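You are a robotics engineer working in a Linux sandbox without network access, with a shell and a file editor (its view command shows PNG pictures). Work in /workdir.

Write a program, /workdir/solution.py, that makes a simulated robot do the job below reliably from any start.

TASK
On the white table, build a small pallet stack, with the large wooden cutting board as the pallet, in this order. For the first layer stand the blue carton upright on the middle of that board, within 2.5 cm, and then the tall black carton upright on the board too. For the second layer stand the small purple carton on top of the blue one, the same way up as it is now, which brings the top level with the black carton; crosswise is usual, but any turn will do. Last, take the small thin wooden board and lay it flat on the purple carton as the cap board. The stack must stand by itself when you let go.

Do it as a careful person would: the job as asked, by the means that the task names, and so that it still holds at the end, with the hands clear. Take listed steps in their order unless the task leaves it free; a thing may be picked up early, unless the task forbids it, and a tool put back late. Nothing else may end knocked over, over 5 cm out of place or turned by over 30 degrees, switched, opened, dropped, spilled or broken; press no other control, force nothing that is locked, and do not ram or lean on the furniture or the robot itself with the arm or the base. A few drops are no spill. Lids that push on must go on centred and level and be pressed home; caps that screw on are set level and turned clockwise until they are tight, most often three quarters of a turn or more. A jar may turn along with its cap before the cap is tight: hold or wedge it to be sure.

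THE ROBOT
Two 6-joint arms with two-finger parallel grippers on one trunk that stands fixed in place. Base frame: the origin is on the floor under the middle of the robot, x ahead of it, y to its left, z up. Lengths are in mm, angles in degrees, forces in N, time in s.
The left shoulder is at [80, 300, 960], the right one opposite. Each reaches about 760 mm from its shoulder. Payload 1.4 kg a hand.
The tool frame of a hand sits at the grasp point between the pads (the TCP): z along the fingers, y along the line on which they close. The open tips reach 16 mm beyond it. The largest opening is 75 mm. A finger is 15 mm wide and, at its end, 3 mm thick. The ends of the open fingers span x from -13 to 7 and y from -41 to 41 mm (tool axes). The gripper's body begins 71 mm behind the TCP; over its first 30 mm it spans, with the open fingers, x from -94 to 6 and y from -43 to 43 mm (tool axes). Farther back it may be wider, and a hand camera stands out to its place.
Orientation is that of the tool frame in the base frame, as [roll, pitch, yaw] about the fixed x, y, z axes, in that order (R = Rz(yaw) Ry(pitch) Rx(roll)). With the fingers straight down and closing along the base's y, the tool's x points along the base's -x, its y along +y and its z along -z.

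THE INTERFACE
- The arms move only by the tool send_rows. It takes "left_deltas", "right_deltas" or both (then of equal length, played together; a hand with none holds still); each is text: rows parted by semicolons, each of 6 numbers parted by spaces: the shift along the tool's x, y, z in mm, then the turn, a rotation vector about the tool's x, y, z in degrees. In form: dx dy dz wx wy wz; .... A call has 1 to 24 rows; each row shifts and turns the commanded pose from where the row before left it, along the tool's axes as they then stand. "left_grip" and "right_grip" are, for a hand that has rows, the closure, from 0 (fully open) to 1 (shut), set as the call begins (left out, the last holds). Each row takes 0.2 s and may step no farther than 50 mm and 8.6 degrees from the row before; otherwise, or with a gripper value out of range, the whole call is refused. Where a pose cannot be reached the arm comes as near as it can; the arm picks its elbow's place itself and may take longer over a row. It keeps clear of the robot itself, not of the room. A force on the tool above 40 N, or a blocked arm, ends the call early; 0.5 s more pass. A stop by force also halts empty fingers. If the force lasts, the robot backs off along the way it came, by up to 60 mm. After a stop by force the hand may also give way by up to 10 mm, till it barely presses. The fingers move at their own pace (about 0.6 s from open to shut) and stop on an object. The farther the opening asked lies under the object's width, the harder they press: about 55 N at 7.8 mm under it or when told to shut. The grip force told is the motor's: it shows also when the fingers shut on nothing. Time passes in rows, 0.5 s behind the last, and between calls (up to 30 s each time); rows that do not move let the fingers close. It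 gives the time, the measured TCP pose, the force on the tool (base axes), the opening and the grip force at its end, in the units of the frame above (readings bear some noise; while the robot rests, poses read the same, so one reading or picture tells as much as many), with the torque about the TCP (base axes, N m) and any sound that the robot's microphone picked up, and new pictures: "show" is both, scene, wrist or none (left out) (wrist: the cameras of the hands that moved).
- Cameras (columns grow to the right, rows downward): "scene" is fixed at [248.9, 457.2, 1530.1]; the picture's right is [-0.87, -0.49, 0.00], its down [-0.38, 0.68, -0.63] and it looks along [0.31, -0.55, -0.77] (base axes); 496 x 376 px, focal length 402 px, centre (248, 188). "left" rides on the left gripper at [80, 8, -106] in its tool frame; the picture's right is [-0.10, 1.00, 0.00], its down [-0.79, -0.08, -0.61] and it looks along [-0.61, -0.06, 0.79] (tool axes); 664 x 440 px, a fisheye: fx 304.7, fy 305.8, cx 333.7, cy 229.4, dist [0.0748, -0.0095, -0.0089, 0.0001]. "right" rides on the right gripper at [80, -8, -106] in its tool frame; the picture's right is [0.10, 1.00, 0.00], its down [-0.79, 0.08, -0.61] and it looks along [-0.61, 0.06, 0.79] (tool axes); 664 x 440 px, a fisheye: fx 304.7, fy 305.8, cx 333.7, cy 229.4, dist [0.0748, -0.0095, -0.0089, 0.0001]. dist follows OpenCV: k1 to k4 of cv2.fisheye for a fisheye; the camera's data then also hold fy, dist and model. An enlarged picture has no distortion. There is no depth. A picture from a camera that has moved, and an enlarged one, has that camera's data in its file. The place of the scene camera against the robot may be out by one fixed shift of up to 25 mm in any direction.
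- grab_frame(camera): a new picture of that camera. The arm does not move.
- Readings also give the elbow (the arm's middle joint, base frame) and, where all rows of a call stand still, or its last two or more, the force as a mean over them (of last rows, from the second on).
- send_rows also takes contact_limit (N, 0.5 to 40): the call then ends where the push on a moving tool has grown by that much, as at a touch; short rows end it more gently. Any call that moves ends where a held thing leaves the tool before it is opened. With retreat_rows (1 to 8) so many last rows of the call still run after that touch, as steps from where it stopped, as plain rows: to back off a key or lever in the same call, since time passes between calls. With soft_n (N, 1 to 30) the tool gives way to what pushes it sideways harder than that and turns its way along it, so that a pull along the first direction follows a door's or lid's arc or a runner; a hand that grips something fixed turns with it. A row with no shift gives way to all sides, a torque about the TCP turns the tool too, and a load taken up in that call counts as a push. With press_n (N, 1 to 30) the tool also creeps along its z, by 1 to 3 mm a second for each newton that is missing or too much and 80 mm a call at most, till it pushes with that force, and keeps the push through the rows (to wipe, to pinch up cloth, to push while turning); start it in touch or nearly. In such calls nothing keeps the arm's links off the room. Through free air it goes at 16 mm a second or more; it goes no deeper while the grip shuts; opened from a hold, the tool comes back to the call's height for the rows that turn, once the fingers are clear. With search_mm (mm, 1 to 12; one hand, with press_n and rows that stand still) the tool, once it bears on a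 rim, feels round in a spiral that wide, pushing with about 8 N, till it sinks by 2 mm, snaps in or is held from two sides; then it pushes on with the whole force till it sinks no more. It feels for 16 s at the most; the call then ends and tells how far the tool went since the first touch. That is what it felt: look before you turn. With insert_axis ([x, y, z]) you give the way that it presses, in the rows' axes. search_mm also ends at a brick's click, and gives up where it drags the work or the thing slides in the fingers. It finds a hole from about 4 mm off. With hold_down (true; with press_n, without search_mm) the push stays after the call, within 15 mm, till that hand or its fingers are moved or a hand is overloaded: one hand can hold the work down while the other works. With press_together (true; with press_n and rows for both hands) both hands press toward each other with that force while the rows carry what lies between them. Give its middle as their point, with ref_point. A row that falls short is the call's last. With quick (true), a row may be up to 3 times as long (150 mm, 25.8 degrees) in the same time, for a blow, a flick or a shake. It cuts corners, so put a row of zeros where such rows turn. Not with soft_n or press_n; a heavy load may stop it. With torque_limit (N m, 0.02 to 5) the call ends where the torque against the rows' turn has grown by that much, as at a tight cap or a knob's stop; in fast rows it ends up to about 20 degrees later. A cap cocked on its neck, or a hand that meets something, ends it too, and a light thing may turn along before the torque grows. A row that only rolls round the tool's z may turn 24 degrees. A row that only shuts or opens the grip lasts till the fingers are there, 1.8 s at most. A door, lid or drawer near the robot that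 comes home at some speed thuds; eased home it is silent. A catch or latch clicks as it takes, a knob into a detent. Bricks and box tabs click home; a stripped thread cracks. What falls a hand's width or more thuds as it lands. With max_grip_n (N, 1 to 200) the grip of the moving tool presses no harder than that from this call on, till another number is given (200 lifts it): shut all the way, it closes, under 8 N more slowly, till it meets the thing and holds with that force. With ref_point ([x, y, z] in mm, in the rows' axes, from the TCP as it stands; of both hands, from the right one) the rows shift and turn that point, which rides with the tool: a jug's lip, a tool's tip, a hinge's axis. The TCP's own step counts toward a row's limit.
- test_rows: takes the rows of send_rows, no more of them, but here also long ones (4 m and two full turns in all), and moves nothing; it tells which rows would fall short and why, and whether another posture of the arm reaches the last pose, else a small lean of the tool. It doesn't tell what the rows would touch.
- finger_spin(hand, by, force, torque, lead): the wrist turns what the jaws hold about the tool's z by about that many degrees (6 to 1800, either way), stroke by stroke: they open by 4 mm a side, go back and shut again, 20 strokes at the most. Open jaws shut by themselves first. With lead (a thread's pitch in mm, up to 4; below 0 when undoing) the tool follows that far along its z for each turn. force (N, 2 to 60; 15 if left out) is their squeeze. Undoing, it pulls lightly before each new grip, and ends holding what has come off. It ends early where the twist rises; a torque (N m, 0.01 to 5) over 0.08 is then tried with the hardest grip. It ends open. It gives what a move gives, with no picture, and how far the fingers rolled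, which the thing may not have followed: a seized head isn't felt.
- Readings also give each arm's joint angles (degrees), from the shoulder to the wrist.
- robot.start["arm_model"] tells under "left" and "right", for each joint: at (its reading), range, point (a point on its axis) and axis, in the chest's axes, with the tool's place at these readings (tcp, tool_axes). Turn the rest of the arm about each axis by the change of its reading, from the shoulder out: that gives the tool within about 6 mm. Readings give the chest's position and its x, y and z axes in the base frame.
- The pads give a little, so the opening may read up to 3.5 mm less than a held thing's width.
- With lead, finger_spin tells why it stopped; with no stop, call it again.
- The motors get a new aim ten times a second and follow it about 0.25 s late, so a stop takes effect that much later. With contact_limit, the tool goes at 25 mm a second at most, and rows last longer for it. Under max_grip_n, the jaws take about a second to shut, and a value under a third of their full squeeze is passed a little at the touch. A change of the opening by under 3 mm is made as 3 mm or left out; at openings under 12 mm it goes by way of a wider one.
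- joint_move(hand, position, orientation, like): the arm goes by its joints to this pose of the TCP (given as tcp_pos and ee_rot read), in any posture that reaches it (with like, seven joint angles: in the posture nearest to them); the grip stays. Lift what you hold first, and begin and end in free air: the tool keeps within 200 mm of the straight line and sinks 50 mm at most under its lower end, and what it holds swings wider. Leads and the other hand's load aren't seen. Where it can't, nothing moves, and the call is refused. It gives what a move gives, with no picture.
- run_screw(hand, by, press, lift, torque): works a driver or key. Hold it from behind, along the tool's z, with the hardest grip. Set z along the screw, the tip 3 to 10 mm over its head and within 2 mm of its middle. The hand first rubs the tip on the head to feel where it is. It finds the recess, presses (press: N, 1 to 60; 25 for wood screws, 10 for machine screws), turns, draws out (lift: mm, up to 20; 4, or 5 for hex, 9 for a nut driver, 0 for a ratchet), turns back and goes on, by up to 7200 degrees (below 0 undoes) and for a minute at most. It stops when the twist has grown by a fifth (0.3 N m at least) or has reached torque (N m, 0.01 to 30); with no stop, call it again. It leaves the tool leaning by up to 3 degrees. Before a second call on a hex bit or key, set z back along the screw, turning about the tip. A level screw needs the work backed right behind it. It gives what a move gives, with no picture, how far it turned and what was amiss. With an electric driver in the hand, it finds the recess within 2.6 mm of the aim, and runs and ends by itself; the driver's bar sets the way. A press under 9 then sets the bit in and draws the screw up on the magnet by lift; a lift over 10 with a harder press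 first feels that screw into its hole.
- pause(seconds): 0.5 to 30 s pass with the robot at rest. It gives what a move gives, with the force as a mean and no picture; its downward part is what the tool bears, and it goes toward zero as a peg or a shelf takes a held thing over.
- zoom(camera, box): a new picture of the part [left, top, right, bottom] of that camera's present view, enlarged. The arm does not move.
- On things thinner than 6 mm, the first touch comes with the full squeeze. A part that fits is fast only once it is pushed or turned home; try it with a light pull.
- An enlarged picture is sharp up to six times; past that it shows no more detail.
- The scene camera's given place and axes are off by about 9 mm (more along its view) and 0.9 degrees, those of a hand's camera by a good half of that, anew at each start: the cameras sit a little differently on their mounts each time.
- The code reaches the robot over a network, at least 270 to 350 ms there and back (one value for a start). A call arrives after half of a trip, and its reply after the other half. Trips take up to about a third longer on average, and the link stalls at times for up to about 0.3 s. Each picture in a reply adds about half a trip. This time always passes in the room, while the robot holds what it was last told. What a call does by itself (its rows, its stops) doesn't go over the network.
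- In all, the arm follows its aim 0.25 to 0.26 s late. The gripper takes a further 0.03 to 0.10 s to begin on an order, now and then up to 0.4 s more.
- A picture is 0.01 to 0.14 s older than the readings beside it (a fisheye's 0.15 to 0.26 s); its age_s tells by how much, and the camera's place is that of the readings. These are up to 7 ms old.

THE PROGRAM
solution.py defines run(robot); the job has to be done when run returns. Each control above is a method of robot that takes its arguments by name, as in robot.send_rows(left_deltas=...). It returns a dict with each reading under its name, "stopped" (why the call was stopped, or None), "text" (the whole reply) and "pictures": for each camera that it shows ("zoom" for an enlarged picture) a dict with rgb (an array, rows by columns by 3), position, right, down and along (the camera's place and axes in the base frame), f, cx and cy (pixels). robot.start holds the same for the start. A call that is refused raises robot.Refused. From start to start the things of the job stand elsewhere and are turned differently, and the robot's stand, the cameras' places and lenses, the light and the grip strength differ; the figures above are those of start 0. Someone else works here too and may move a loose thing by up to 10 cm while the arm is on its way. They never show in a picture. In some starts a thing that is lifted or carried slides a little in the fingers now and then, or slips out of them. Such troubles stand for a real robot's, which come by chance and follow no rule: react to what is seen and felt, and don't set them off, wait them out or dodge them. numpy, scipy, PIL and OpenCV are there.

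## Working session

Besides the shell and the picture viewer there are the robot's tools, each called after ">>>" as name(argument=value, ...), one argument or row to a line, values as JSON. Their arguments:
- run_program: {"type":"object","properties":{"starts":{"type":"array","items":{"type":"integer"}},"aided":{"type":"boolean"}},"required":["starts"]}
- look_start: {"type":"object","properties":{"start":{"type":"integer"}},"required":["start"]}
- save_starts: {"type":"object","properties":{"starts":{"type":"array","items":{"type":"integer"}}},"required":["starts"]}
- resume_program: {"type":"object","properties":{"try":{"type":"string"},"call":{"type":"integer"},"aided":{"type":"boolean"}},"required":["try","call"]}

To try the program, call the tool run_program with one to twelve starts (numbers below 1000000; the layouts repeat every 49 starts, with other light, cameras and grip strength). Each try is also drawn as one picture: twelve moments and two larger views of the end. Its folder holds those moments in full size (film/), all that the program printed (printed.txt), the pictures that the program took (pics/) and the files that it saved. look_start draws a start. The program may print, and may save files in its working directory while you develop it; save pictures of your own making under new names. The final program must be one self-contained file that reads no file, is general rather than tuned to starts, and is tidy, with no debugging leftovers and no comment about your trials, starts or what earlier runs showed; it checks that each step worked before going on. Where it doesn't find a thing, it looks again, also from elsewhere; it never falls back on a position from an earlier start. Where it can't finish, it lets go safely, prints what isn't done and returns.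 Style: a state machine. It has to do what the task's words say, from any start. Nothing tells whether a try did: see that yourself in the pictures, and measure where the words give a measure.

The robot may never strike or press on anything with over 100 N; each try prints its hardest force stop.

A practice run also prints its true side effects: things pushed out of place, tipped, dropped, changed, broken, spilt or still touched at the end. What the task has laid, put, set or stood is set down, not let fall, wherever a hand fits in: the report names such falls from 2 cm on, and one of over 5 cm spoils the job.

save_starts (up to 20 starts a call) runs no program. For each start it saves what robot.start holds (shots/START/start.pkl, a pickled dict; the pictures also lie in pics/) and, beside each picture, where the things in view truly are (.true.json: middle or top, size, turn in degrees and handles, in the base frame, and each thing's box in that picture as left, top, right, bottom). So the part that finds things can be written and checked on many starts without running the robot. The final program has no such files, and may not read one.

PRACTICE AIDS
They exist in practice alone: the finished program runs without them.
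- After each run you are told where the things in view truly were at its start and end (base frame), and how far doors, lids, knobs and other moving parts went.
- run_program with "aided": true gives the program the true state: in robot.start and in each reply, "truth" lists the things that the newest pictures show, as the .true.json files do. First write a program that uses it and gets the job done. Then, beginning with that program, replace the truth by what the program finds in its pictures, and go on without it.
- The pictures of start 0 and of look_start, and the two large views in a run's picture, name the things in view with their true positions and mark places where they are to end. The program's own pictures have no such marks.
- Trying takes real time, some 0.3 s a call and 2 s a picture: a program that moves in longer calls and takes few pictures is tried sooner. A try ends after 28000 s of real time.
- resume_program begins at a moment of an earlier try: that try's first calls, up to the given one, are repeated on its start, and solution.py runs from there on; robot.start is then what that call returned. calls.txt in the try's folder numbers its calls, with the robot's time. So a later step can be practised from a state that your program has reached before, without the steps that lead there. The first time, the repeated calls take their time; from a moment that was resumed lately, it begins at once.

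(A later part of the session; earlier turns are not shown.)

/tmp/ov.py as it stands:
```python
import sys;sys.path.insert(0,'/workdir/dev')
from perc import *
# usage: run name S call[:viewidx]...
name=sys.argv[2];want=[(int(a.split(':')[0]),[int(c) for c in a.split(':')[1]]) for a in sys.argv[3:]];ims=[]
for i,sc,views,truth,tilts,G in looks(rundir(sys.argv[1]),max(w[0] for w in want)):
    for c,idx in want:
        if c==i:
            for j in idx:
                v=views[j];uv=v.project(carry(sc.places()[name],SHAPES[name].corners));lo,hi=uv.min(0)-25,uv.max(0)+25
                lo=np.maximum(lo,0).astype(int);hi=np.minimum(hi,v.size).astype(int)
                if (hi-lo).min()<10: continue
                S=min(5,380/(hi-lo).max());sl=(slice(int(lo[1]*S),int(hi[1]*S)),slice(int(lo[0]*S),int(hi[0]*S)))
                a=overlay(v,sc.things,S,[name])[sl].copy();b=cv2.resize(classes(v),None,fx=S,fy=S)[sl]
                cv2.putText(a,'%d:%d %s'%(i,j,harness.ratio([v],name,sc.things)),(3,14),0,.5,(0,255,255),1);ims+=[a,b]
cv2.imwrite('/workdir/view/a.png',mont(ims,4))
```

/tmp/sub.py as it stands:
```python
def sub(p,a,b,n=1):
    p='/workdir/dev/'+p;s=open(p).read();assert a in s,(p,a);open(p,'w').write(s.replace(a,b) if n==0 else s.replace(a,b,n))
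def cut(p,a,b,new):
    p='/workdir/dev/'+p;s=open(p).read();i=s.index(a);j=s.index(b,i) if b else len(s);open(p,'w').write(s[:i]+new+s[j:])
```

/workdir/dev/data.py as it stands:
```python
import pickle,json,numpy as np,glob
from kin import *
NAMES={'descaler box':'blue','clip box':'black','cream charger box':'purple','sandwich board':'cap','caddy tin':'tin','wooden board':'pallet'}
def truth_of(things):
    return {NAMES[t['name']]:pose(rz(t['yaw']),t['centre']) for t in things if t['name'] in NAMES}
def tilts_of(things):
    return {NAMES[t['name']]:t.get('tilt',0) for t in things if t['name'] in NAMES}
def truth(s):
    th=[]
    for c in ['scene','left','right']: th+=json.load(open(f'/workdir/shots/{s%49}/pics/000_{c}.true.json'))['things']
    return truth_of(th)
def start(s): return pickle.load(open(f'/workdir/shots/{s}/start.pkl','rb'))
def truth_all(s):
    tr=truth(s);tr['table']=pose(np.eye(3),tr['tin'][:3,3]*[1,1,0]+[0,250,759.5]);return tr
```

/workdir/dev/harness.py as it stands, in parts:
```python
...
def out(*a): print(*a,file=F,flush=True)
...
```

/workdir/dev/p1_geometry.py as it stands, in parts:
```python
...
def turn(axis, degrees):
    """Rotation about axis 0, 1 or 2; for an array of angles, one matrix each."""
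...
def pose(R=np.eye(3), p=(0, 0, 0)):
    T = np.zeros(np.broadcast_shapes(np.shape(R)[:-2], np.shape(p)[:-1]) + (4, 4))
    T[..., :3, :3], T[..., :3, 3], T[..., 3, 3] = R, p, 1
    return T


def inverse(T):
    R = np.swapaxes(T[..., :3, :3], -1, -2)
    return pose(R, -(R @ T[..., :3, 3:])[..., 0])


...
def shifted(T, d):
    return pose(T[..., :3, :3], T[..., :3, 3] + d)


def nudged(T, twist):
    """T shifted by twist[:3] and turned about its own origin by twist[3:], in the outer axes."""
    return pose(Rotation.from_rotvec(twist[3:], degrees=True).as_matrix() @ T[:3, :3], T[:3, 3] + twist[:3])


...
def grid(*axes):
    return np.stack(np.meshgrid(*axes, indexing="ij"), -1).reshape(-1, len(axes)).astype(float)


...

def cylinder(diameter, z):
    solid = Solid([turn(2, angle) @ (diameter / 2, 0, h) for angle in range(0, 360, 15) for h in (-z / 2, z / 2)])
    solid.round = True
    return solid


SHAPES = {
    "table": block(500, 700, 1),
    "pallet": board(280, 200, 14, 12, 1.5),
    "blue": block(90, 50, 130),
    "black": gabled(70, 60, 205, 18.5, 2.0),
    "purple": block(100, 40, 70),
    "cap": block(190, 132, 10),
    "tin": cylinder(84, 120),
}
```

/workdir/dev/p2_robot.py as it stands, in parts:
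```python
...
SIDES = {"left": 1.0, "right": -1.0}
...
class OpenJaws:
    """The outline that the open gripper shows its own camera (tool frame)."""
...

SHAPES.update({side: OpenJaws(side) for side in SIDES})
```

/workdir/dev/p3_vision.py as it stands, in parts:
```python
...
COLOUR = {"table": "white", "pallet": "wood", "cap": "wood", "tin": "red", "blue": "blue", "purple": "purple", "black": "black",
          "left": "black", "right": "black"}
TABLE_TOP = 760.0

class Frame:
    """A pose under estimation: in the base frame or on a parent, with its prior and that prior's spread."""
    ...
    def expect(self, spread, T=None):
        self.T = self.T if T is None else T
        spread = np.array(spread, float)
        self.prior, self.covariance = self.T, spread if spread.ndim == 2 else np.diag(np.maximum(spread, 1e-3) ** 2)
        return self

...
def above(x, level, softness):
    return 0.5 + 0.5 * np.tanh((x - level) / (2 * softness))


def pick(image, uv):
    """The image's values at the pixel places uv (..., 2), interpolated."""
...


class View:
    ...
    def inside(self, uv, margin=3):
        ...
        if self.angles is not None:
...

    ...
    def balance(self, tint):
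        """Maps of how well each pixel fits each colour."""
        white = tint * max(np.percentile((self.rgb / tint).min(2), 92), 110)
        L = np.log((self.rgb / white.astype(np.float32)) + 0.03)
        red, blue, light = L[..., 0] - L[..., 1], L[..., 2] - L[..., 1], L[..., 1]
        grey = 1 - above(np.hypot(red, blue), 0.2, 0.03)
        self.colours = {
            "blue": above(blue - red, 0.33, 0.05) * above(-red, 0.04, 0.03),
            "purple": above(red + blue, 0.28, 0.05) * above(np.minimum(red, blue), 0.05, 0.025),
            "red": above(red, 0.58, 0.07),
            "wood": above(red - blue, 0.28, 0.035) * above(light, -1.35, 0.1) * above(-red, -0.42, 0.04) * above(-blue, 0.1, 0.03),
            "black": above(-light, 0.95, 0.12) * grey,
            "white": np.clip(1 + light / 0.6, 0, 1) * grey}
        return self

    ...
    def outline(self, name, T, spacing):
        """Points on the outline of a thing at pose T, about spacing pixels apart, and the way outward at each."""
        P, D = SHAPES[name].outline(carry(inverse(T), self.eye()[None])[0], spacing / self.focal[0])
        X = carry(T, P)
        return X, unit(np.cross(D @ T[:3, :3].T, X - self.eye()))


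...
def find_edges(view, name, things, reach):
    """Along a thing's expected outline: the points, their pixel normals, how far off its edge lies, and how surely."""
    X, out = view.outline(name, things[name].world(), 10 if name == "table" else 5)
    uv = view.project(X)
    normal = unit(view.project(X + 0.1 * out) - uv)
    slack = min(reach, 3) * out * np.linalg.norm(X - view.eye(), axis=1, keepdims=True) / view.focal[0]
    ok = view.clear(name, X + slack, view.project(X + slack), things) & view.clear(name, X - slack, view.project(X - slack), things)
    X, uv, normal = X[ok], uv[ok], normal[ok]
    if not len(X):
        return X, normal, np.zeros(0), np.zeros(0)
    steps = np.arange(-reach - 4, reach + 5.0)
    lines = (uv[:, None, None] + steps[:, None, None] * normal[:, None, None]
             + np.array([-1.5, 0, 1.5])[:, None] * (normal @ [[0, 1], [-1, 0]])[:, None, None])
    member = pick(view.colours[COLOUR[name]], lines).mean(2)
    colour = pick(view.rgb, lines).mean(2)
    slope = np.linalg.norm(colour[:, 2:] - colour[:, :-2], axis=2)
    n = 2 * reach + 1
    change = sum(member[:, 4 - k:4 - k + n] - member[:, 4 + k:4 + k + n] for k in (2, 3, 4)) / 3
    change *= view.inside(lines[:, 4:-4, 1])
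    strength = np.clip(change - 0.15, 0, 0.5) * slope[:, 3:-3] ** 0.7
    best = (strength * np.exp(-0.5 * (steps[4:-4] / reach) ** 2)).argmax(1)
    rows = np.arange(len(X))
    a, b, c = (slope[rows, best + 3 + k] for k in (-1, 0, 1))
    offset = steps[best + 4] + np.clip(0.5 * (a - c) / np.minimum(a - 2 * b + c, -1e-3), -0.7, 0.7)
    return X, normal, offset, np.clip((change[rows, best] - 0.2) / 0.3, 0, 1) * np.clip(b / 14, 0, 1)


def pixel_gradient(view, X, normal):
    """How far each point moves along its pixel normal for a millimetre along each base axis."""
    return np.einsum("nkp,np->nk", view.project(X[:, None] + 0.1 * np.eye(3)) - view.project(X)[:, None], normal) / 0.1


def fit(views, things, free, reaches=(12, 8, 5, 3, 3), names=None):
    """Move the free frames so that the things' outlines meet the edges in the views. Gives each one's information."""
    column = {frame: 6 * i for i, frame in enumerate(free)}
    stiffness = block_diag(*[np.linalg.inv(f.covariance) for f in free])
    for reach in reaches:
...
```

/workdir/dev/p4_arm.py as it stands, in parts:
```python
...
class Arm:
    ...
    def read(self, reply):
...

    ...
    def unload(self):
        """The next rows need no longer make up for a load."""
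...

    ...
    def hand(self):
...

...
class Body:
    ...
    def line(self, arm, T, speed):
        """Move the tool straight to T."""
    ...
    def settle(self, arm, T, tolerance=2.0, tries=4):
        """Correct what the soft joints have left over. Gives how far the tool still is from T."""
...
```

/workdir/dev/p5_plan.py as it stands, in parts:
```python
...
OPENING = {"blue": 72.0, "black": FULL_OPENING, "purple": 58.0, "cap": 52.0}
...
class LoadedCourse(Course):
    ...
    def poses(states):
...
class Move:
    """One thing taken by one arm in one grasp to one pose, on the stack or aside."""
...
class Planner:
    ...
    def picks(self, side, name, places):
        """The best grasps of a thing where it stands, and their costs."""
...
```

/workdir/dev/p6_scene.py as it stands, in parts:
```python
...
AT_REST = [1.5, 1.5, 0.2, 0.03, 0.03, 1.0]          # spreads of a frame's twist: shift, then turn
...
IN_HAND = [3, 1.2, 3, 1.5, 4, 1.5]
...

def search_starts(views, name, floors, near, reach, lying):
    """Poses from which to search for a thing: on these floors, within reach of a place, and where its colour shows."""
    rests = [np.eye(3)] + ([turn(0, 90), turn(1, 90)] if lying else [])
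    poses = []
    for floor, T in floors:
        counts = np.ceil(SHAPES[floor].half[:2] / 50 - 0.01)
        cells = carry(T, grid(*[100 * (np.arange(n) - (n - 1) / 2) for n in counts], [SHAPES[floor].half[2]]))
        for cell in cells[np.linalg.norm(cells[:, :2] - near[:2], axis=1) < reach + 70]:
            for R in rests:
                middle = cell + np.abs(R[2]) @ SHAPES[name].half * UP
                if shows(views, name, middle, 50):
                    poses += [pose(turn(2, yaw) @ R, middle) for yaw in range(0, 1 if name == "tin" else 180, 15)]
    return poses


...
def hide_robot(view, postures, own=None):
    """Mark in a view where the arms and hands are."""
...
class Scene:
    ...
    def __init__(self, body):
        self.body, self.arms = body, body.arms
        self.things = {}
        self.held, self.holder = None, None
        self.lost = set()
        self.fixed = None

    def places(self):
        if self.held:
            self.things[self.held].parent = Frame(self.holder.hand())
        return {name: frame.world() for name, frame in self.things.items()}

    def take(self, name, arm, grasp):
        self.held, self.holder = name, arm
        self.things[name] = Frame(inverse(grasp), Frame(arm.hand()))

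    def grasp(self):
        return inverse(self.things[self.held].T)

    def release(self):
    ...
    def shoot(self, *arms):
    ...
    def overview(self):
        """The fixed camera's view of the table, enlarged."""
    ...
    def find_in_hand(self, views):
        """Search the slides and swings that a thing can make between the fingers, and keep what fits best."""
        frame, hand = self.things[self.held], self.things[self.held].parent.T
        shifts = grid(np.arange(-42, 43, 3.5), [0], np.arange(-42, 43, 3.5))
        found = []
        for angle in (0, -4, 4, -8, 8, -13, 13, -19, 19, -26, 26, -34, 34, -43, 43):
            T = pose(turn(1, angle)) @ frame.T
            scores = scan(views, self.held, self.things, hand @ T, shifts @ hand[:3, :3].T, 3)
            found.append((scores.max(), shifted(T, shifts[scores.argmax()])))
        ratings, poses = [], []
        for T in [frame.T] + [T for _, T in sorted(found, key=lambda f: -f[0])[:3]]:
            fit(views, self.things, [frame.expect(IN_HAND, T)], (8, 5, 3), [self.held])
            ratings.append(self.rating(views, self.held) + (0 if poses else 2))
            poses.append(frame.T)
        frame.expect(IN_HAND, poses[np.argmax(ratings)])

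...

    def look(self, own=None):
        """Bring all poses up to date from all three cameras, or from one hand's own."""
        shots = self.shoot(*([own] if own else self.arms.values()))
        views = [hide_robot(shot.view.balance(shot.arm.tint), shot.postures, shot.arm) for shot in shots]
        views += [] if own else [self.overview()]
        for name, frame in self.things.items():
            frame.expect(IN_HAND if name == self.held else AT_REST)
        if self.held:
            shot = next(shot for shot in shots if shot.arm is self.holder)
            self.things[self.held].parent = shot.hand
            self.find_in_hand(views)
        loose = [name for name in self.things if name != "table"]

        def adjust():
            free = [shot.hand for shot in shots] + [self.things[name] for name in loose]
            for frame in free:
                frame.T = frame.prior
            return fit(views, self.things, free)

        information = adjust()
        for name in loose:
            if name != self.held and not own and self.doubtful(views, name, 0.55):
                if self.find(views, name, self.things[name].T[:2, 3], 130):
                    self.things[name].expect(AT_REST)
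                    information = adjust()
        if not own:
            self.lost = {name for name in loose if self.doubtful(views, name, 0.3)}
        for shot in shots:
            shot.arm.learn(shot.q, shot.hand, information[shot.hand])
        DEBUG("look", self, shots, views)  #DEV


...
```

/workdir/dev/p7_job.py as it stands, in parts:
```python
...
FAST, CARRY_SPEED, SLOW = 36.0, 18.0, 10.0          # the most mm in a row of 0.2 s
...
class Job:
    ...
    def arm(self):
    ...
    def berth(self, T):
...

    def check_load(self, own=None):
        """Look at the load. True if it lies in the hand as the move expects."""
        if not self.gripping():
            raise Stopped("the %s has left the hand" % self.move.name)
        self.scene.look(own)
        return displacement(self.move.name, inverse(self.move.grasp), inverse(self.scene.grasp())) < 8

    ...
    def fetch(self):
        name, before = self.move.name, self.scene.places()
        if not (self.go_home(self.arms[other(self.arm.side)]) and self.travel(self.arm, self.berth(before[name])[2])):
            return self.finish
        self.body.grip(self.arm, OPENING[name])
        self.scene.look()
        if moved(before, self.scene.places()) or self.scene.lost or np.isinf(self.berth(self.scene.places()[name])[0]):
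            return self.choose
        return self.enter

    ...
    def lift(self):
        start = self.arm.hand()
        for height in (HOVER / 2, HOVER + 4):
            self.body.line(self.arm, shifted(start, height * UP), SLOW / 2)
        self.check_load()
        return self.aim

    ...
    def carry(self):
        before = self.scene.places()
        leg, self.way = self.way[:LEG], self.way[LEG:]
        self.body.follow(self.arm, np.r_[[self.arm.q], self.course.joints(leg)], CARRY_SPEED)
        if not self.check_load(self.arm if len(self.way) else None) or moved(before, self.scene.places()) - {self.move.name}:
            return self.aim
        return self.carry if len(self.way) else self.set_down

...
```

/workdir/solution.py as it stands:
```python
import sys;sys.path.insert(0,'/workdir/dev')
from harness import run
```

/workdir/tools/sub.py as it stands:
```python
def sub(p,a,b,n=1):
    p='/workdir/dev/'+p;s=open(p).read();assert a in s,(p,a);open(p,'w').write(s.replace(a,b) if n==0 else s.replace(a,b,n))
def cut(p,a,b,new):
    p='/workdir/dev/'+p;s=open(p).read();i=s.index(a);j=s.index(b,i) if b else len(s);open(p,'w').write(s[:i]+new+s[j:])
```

View /workdir/view/a.png

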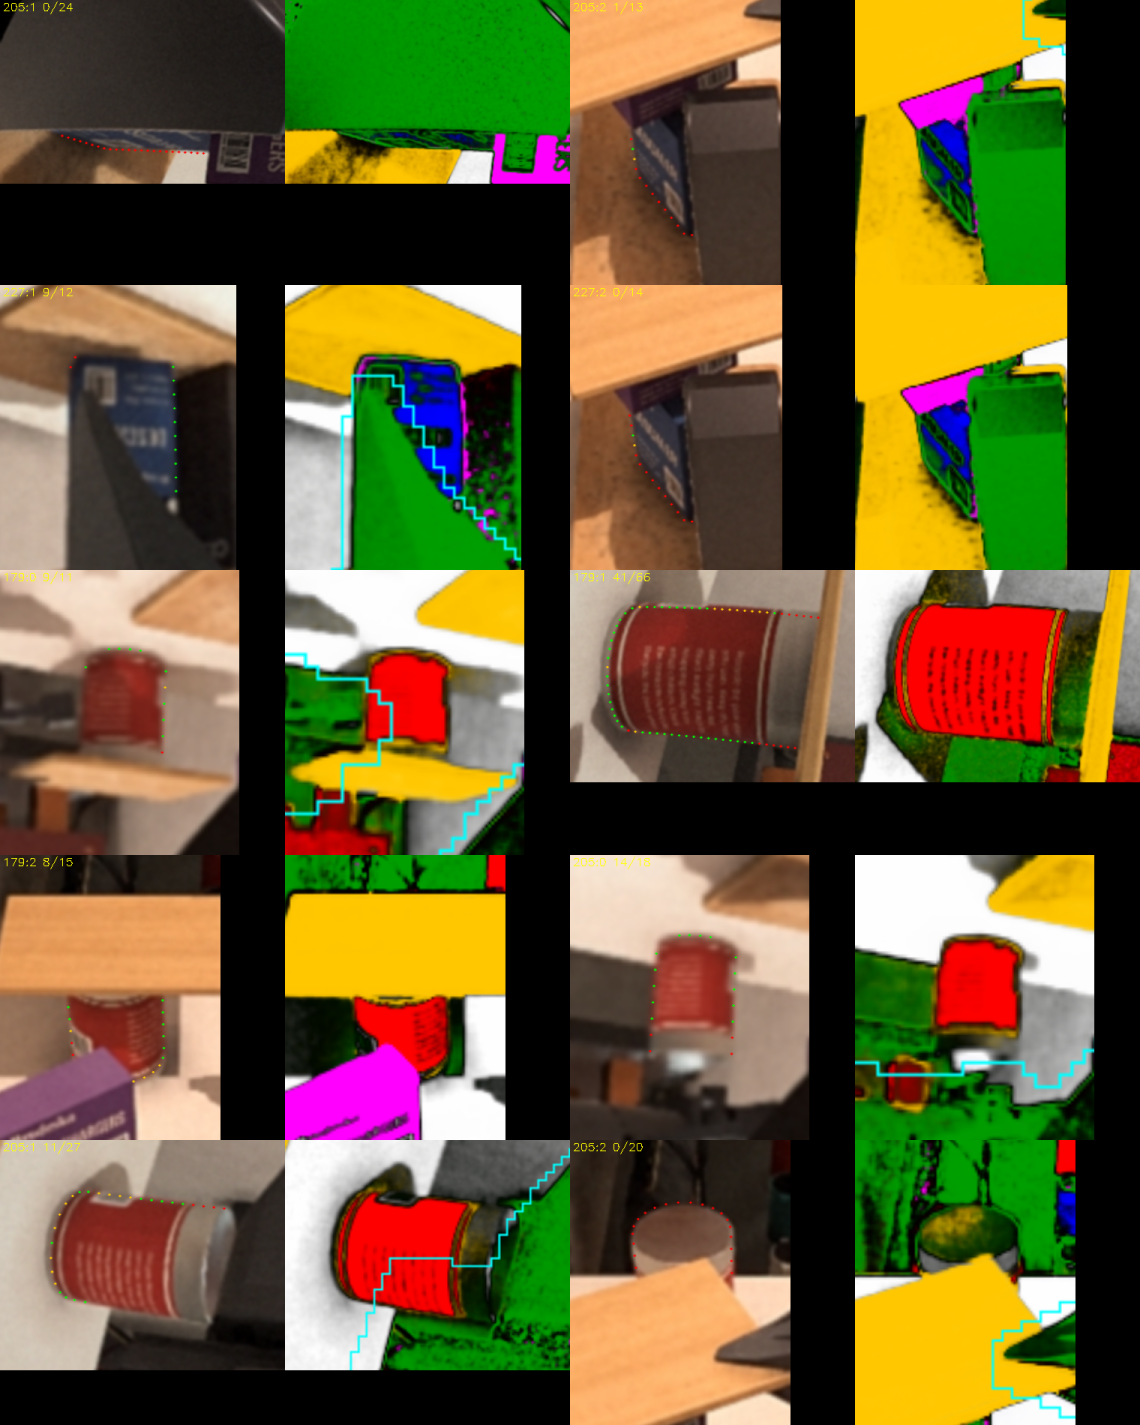

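```bash
cd /workdir; (python3 dev/perc.py 011_start18 011_start19 > /tmp/o1.txt 2>&1 & python3 dev/perc.py 011_start2 011_start16 > /tmp/o2.txt 2>&1; wait); cat /tmp/o1.txt /tmp/o2.txt
cat > /tmp/e2.py <<'E'
from sub import *
cut('p3_vision.py','''    member = pick(view.colours[COLOUR[name]], lines).mean(2)''','def pixel_gradient','''    n = 2 * reach + 1

    def beside(colour, way):
        member = pick(view.colours[colour], lines).mean(2)
        return sum(member[:, 4 + way * k:4 + way * k + n] for k in (2, 3, 4)) / 3

    colour = pick(view.rgb, lines).mean(2)
    slope = np.linalg.norm(colour[:, 2:] - colour[:, :-2], axis=2)
    sharp = np.maximum(slope[:, 3:-3] - 0.5 * (slope[:, 1:-5] + slope[:, 5:-1]), 0)         # the rims of shadows are soft
    likely = np.clip((beside(COLOUR[name], -1) - beside(COLOUR[name], 1) - 0.2) / 0.3, 0, 1)
    if name in CARTONS:
        likely = np.maximum(likely, 0.6 * beside("dark", -1) * (1 - (name != "black") * beside(COLOUR[name], 1)))
    weight = likely * np.clip((sharp - 2) / 7, 0, 1) * view.inside(lines[:, 4:-4, 1])
    best = (weight * sharp ** 0.5 * np.exp(-0.5 * (steps[4:-4] / reach) ** 2)).argmax(1)
    rows = np.arange(len(X))
    a, b, c = (slope[rows, best + 3 + k] for k in (-1, 0, 1))
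    return X, normal, steps[best + 4] + np.clip(0.5 * (a - c) / np.minimum(a - 2 * b + c, -1e-3), -0.7, 0.7), weight[rows, best]


''')
sub('p3_vision.py','TABLE_TOP = 760.0','CARTONS = ("blue", "black", "purple")\nTABLE_TOP = 760.0')
sub('p3_vision.py','''            "black": above(-light, 0.95, 0.12) * grey,
''','''            "black": above(-light, 0.95, 0.12) * np.maximum(grey, above(-light, 2.2, 0.1)),
            "dark": above(-light, 0.55, 0.1) * above(blue - red, -0.3, 0.04),
''')
sub('p3_vision.py','P, D = SHAPES[name].outline(','P, D = LOOKS[name].outline(')
sub('p2_robot.py','SHAPES.update({side: OpenJaws(side) for side in SIDES})','''# What the cameras go by: the tin's red label, and else the whole shapes.
LOOKS = {**SHAPES, "tin": cylinder(83, -57, 36), **{side: OpenJaws(side) for side in SIDES}}''')
sub('p1_geometry.py','def cylinder(diameter, z):','def cylinder(diameter, bottom, top):')
sub('p1_geometry.py','for h in (-z / 2, z / 2)])','for h in (bottom, top)])')
sub('p1_geometry.py','cylinder(84, 120)','cylinder(84, -60, 60)')
E
PYTHONPATH=/tmp python3 /tmp/e2.py; (python3 dev/perc.py 011_start18 011_start19 > /tmp/o1.txt 2>&1 & python3 dev/perc.py 011_start2 011_start16 > /tmp/o2.txt 2>&1; wait); cat /tmp/o1.txt /tmp/o2.txt
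```

```text
011_start18 25 looks 70s pal 1@66/0d/0.93 blu 2@66/1d/0.65 bla 10@35/14d/0.31 pur 3@168/2d/0.64 tin 3@168/0d/0.45 cap 4@168/0d/0.85
011_start19 36 looks 82s pal 3@171/0d/0.91 blu 5@68/2d/0.78 bla 12@167/16d/0.35 pur 4@196/2d/0.50 tin 2@247/0d/0.50 cap 5@252/1d/0.72
011_start2 33 looks 94s pal 3@113/1d/0.89 blu 8@42/2d/0.02 pur 6@168/1d/0.62 tin 20@220/0d/0.19 cap 4@215/1d/0.66 bla 10@90/3d/0.23
011_start16 32 looks 73s pal 3@65/1d/0.96 blu 12@65/5d/0.61 bla 16@119/20d/0.36 pur 1@0/0d/0.91 tin 5@196/0d/0.50 cap 2@0/0d/0.78
011_start18 25 looks 71s pal 1@113/0d/0.90 blu 2@66/1d/0.89 bla 6@97/16d/0.53 pur 2@164/1d/0.61 tin 2@173/0d/0.37 cap 4@168/1d/0.79
011_start19 36 looks 86s pal 3@171/0d/0.80 blu 4@44/2d/0.81 bla 17@136/13d/0.37 pur 4@196/1d/0.49 tin 1@63/0d/0.42 cap 2@0/1d/0.69
011_start2 33 looks 89s pal 3@113/1d/0.85 blu 9@42/2d/0.39 bla 6@120/2d/0.50 pur 5@168/1d/0.61 tin 4@184/0d/0.43 cap 5@215/1d/0.62
011_start16 32 looks 81s pal 2@65/1d/0.84 blu 12@65/5d/0.74 bla 15@119/18d/0.37 pur 1@0/0d/0.92 tin 2@65/0d/0.53 cap 2@0/1d/0.78
```

```bash
cd /workdir; (python3 dev/perc.py -v 011_start18 011_start2  > /tmp/o1.txt 2>&1 & python3 dev/perc.py -v 011_start19 > /tmp/o2.txt 2>&1; wait); cat /tmp/o1.txt /tmp/o2.txt | cut -c1-150;  python3 /tmp/ov.py 011_start18 black 0:0 31:12 85:02 97:0
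```

```text
  [63] tin 9/40+11/18+6/16(0,0,0,0) 
  [66] tin 15/45+11/18+7/18(0,0,0,0) 
  [71] tin 16/43+11/18+7/21(1,1,0,0) 
  [97] BLACK 83/98+16/28+20/42(0,-6,-1,-16) {'black'}
  [106] BLACK 77/98+2/14+17/40(-1,-5,-1,-15) 
  [109] BLACK 78/99+8/14+19/39(1,-4,-1,-11) 
  [113] BLACK 83/98+6/10+20/39(1,-3,-1,-7) 
  [118] black 64/94+6/10+26/53(2,-3,1,-7) 
  [127] black 16/16+34/35+39/56(0,-1,1,-5) tin 6/8+9/26+8/21(0,-1,0,0) 
  [134] black 16/16+10/11+37/56(0,-1,1,-4) 
  [143] black 16/16+12/13+38/56(0,-0,1,-4) {'purple'}
011_start18 25 looks 67s pal 1@113/0d/0.90 blu 2@66/1d/0.89 bla 6@97/16d/0.53 pur 2@164/1d/0.61 tin 2@173/0d/0.37 cap 4@168/1d/0.79
  [42] BLUE 116/131+8/14+6/32(7,2,5,1) 
  [55] BLUE 128/132+7/25+1/17(4,-5,4,0) 
  [58] BLUE 126/131+5/26+1/15(4,-5,3,-0) 
  [62] BLUE 125/129+3/23+2/17(4,-5,4,-0) 
  [67] blue 93/95+2/19+9/25(4,-6,-0,-2) 
  [120] BLACK 46/76+14/18+34/40(2,1,6,1) 
  [134] tin 9/14+15/42+8/21(-0,-2,0,0) 
  [205] blue 0/0+10/24+4/13(1,-2,-1,0) tin 13/17+12/26+0/16(0,-3,0,0) 
  [208] blue 0/0+12/30+4/13(1,-2,-1,-0) 
  [212] blue 0/0+12/30+5/14(1,-1,-1,0) 
  [215] blue 0/0+14/31+4/14(1,-1,-1,0) 
011_start2 33 looks 81s pal 3@113/1d/0.85 blu 9@42/2d/0.39 bla 6@120/2d/0.50 pur 5@168/1d/0.61 tin 4@184/0d/0.43 cap 5@215/1d/0.62
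  [89] black 47/95+17/34+0/0(4,-6,1,1) 
  [93] black 52/94+16/35+0/8(5,-9,1,0) 
  [100] black 77/114+18/23+0/0(1,-7,1,0) 
  [106] black 60/109+15/31+0/0(3,-7,1,7) 
  [123] black 36/110+14/23+0/3(-2,-10,-0,-1) 
  [131] black 62/107+27/31+0/3(-4,-9,0,-1) 
  [136] black 60/114+23/31+0/0(-6,-15,1,-7) 
  [143] black 45/103+18/23+0/9(-5,-10,1,-7) 
  [150] BLACK 51/115+19/23+0/10(-7,-10,1,-7) 
  [159] BLACK 81/116+25/30+0/12(-4,-9,3,-9) 
  [164] BLACK 79/116+24/30+0/9(-5,-8,4,-11) 
  [167] BLACK 78/115+22/29+2/11(-5,-8,3,-12) 
  [171] black 61/116+23/28+1/5(-5,-10,1,-13) 
  [179] tin 4/9+17/45+8/17(0,-0,0,0) 
  [223] black 6/26+36/59+19/42(-4,1,1,-5) 
  [226] black 8/29+31/64+20/41(-4,2,1,-5) 
  [230] black 6/27+39/67+21/41(-3,1,1,-4) 
  [235] black 11/30+52/92+25/42(-0,3,1,-5) 
  [241] black 11/20+0/0+21/37(2,3,1,-5) tin 0/0+37/86+3/11(-0,-0,0,0) 
  [247] black 11/21+0/0+29/42(3,3,1,-4) tin 2/3+39/88+3/11(0,-1,0,0) 
  [252] black 12/23+0/0+28/42(3,3,1,-4) tin 4/6+40/90+2/12(-1,-1,0,0) 
011_start19 36 looks 85s pal 3@171/0d/0.80 blu 4@44/2d/0.81 bla 17@136/13d/0.37 pur 4@196/1d/0.49 tin 1@63/0d/0.42 cap 2@0/1d/0.69
```

View /workdir/view/a.png

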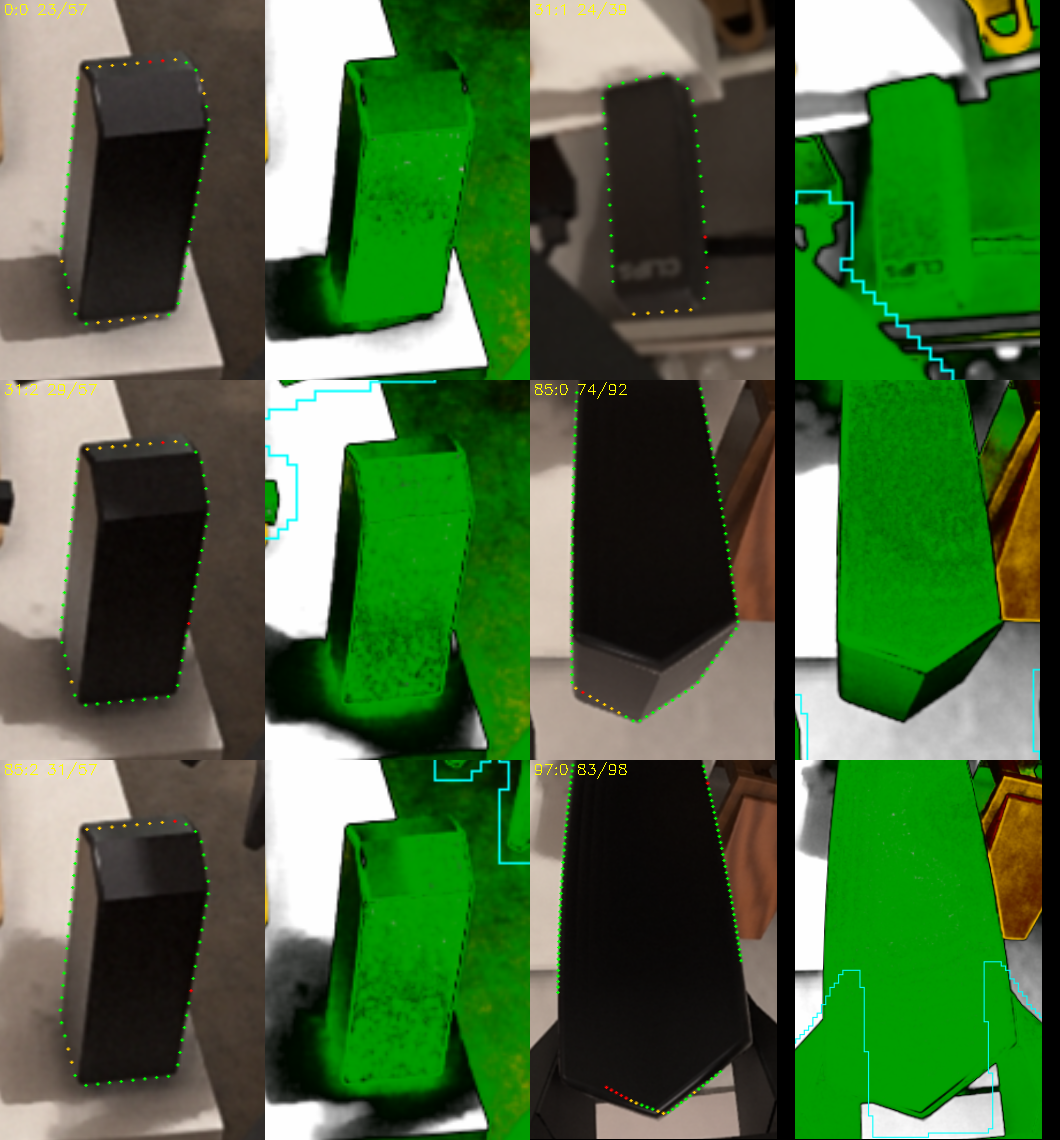

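```bash
cd /workdir; cat > /tmp/e3.py <<'E'
from sub import *
cut('p6_scene.py','    def places(self):','    def grasp(self):','''    def places(self):
        return {name: self.holder.hand() @ frame.T if name == self.held else frame.T for name, frame in self.things.items()}

    def take(self, name, arm, grasp):
        self.held, self.holder = name, arm
        self.things[name] = Frame(squared(name, inverse(grasp)))

''')
sub('p6_scene.py','''def search_starts(''','''def squared(name, T):
    """The nearest pose, in the tool frame, in which a thing lies flat and in the middle between the pads."""
    across = T[:3, 2 if name == "cap" else 1]
    T = nudged(T, np.r_[0, 0, 0, np.degrees(np.cross(across, [0, np.sign(across[1]), 0]))])
    return shifted(T, [0, -T[1, 3], 0])


def search_starts(''')
cut('p6_scene.py','    def look(self','        loose = [','''    def look(self):
        """Bring all poses up to date from the three cameras."""
        shots = self.shoot(*self.arms.values())
        views = [hide_robot(shot.view.balance(shot.arm.tint), shot.postures, shot.arm) for shot in shots] + [self.overview()]
        for frame in self.things.values():
            frame.expect(AT_REST)
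        if self.held:
            self.things[self.held].parent = next(shot.hand for shot in shots if shot.arm is self.holder)
            self.find_in_hand(views)
''')
sub('p6_scene.py','name != self.held and not own and self','name != self.held and self')
sub('p6_scene.py','''        if not own:
            self.lost =''','''        self.lost =''')
sub('p6_scene.py','''            T = pose(turn(1, angle)) @ frame.T
''','''            T = pose(turn(1, angle)) @ known
''')
sub('p6_scene.py','''        shifts = grid(np.arange(-42''','''        known = squared(self.held, frame.T)
        shifts = grid(np.arange(-42''')
sub('p6_scene.py','for T in [frame.T] + [T','for T in [known] + [T')
sub('p6_scene.py','frame.expect(IN_HAND, poses[np.argmax(ratings)])','frame.expect(IN_HAND, squared(self.held, poses[np.argmax(ratings)]))')
sub('p7_job.py','def check_load(self, own=None):','def check_load(self):')
sub('p7_job.py','self.scene.look(own)','self.scene.look()')
sub('p7_job.py','self.check_load(self.arm if len(self.way) else None)','self.check_load()')
E
PYTHONPATH=/tmp python3 /tmp/e3.py
cat > dev/exp_grip.py <<'E'
import harness,p7_job
from harness import *
class Exp(Job):
    todo=['purple','blue','black']
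    def choose(self):
        if not self.todo or self.attempts>8: return None
        self.attempts+=1
        name=self.todo[0];P=self.scene.places();best=[]
        for side in SIDES:
            g,c=self.planner.picks(side,name,P)
            if len(g): best.append((c[0],side,g[0]))
        if not best: self.todo=self.todo[1:];return self.choose
        c,side,g=min(best,key=lambda b:b[0]);self.move=Move(c,side,name,g,P[name],None);return self.fetch
    def finish(self):
        self.todo=self.todo[1:];return self.choose
    def grip(self):
        R=harness.R;arm=self.arm;name=self.move.name;s=arm.side;self.todo=self.todo[1:]
        _,inner,outer=self.berth(self.scene.places()[name])
        self.body.settle(arm,inner,2.0);self.scene.take(name,arm,self.move.grasp)
        for F in (6,9,12,16):
            self.body.grip(arm,0,F);self.body.grip(arm,0,F);o,g=arm.opening,R.last[s+'_grasp_force'];t0=R.truth[name][:3,3];h0=arm.hand()[:3,3]
            try:
                for h in (10,24): self.body.line(arm,shifted(inner,h*UP),5)
                r=R.pause(seconds=2);arm.read(r)
            except Stopped as e: out('   stop',e)
            slip=(R.truth[name][:3,3]-t0)-(arm.hand()[:3,3]-h0);up=R.truth[name][2,3]-t0[2]
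            out('EXP',name,'F',F,'open %.1f/%.1f grip %.1f/%.1f'%(o,arm.opening,g,R.last[s+'_grasp_force']),'up %.0f'%up,'slip',slip,'tilt',R.tilt.get(name),'force',np.array(R.last[s+'_force']),'dq',np.round(arm.told-arm.q,2))
            if up>12 and abs(slip[2])<6:
                self.body.line(arm,shifted(arm.hand(),-(up+1)*UP),5);break
            self.body.grip(arm,OPENING[name]);arm.unload();self.body.settle(arm,inner,2.0)
        x=[]
        for F in (12,15,18,21,24,27,30,34,38,44,52):
            self.body.grip(arm,0,F);x.append('%.0f:%.1f'%(R.last[s+'_grasp_force'],arm.opening))
            if 'crack' in R.last['text']: x.append('CRACK');break
        out('EXP',name,'ramp',*x)
        self.body.grip(arm,OPENING[name]);arm.unload();self.scene.release()
        self.body.settle(arm,inner,4.0,1);self.body.line(arm,outer,SLOW);self.scene.look()
        return self.choose
p7_job.Job=Exp
E
printf "import sys;sys.path.insert(0,'/workdir/dev')\nimport exp_grip\nfrom harness import run\n" > solution.py; python3 -c "import solution"
```

```text
(no output)
```

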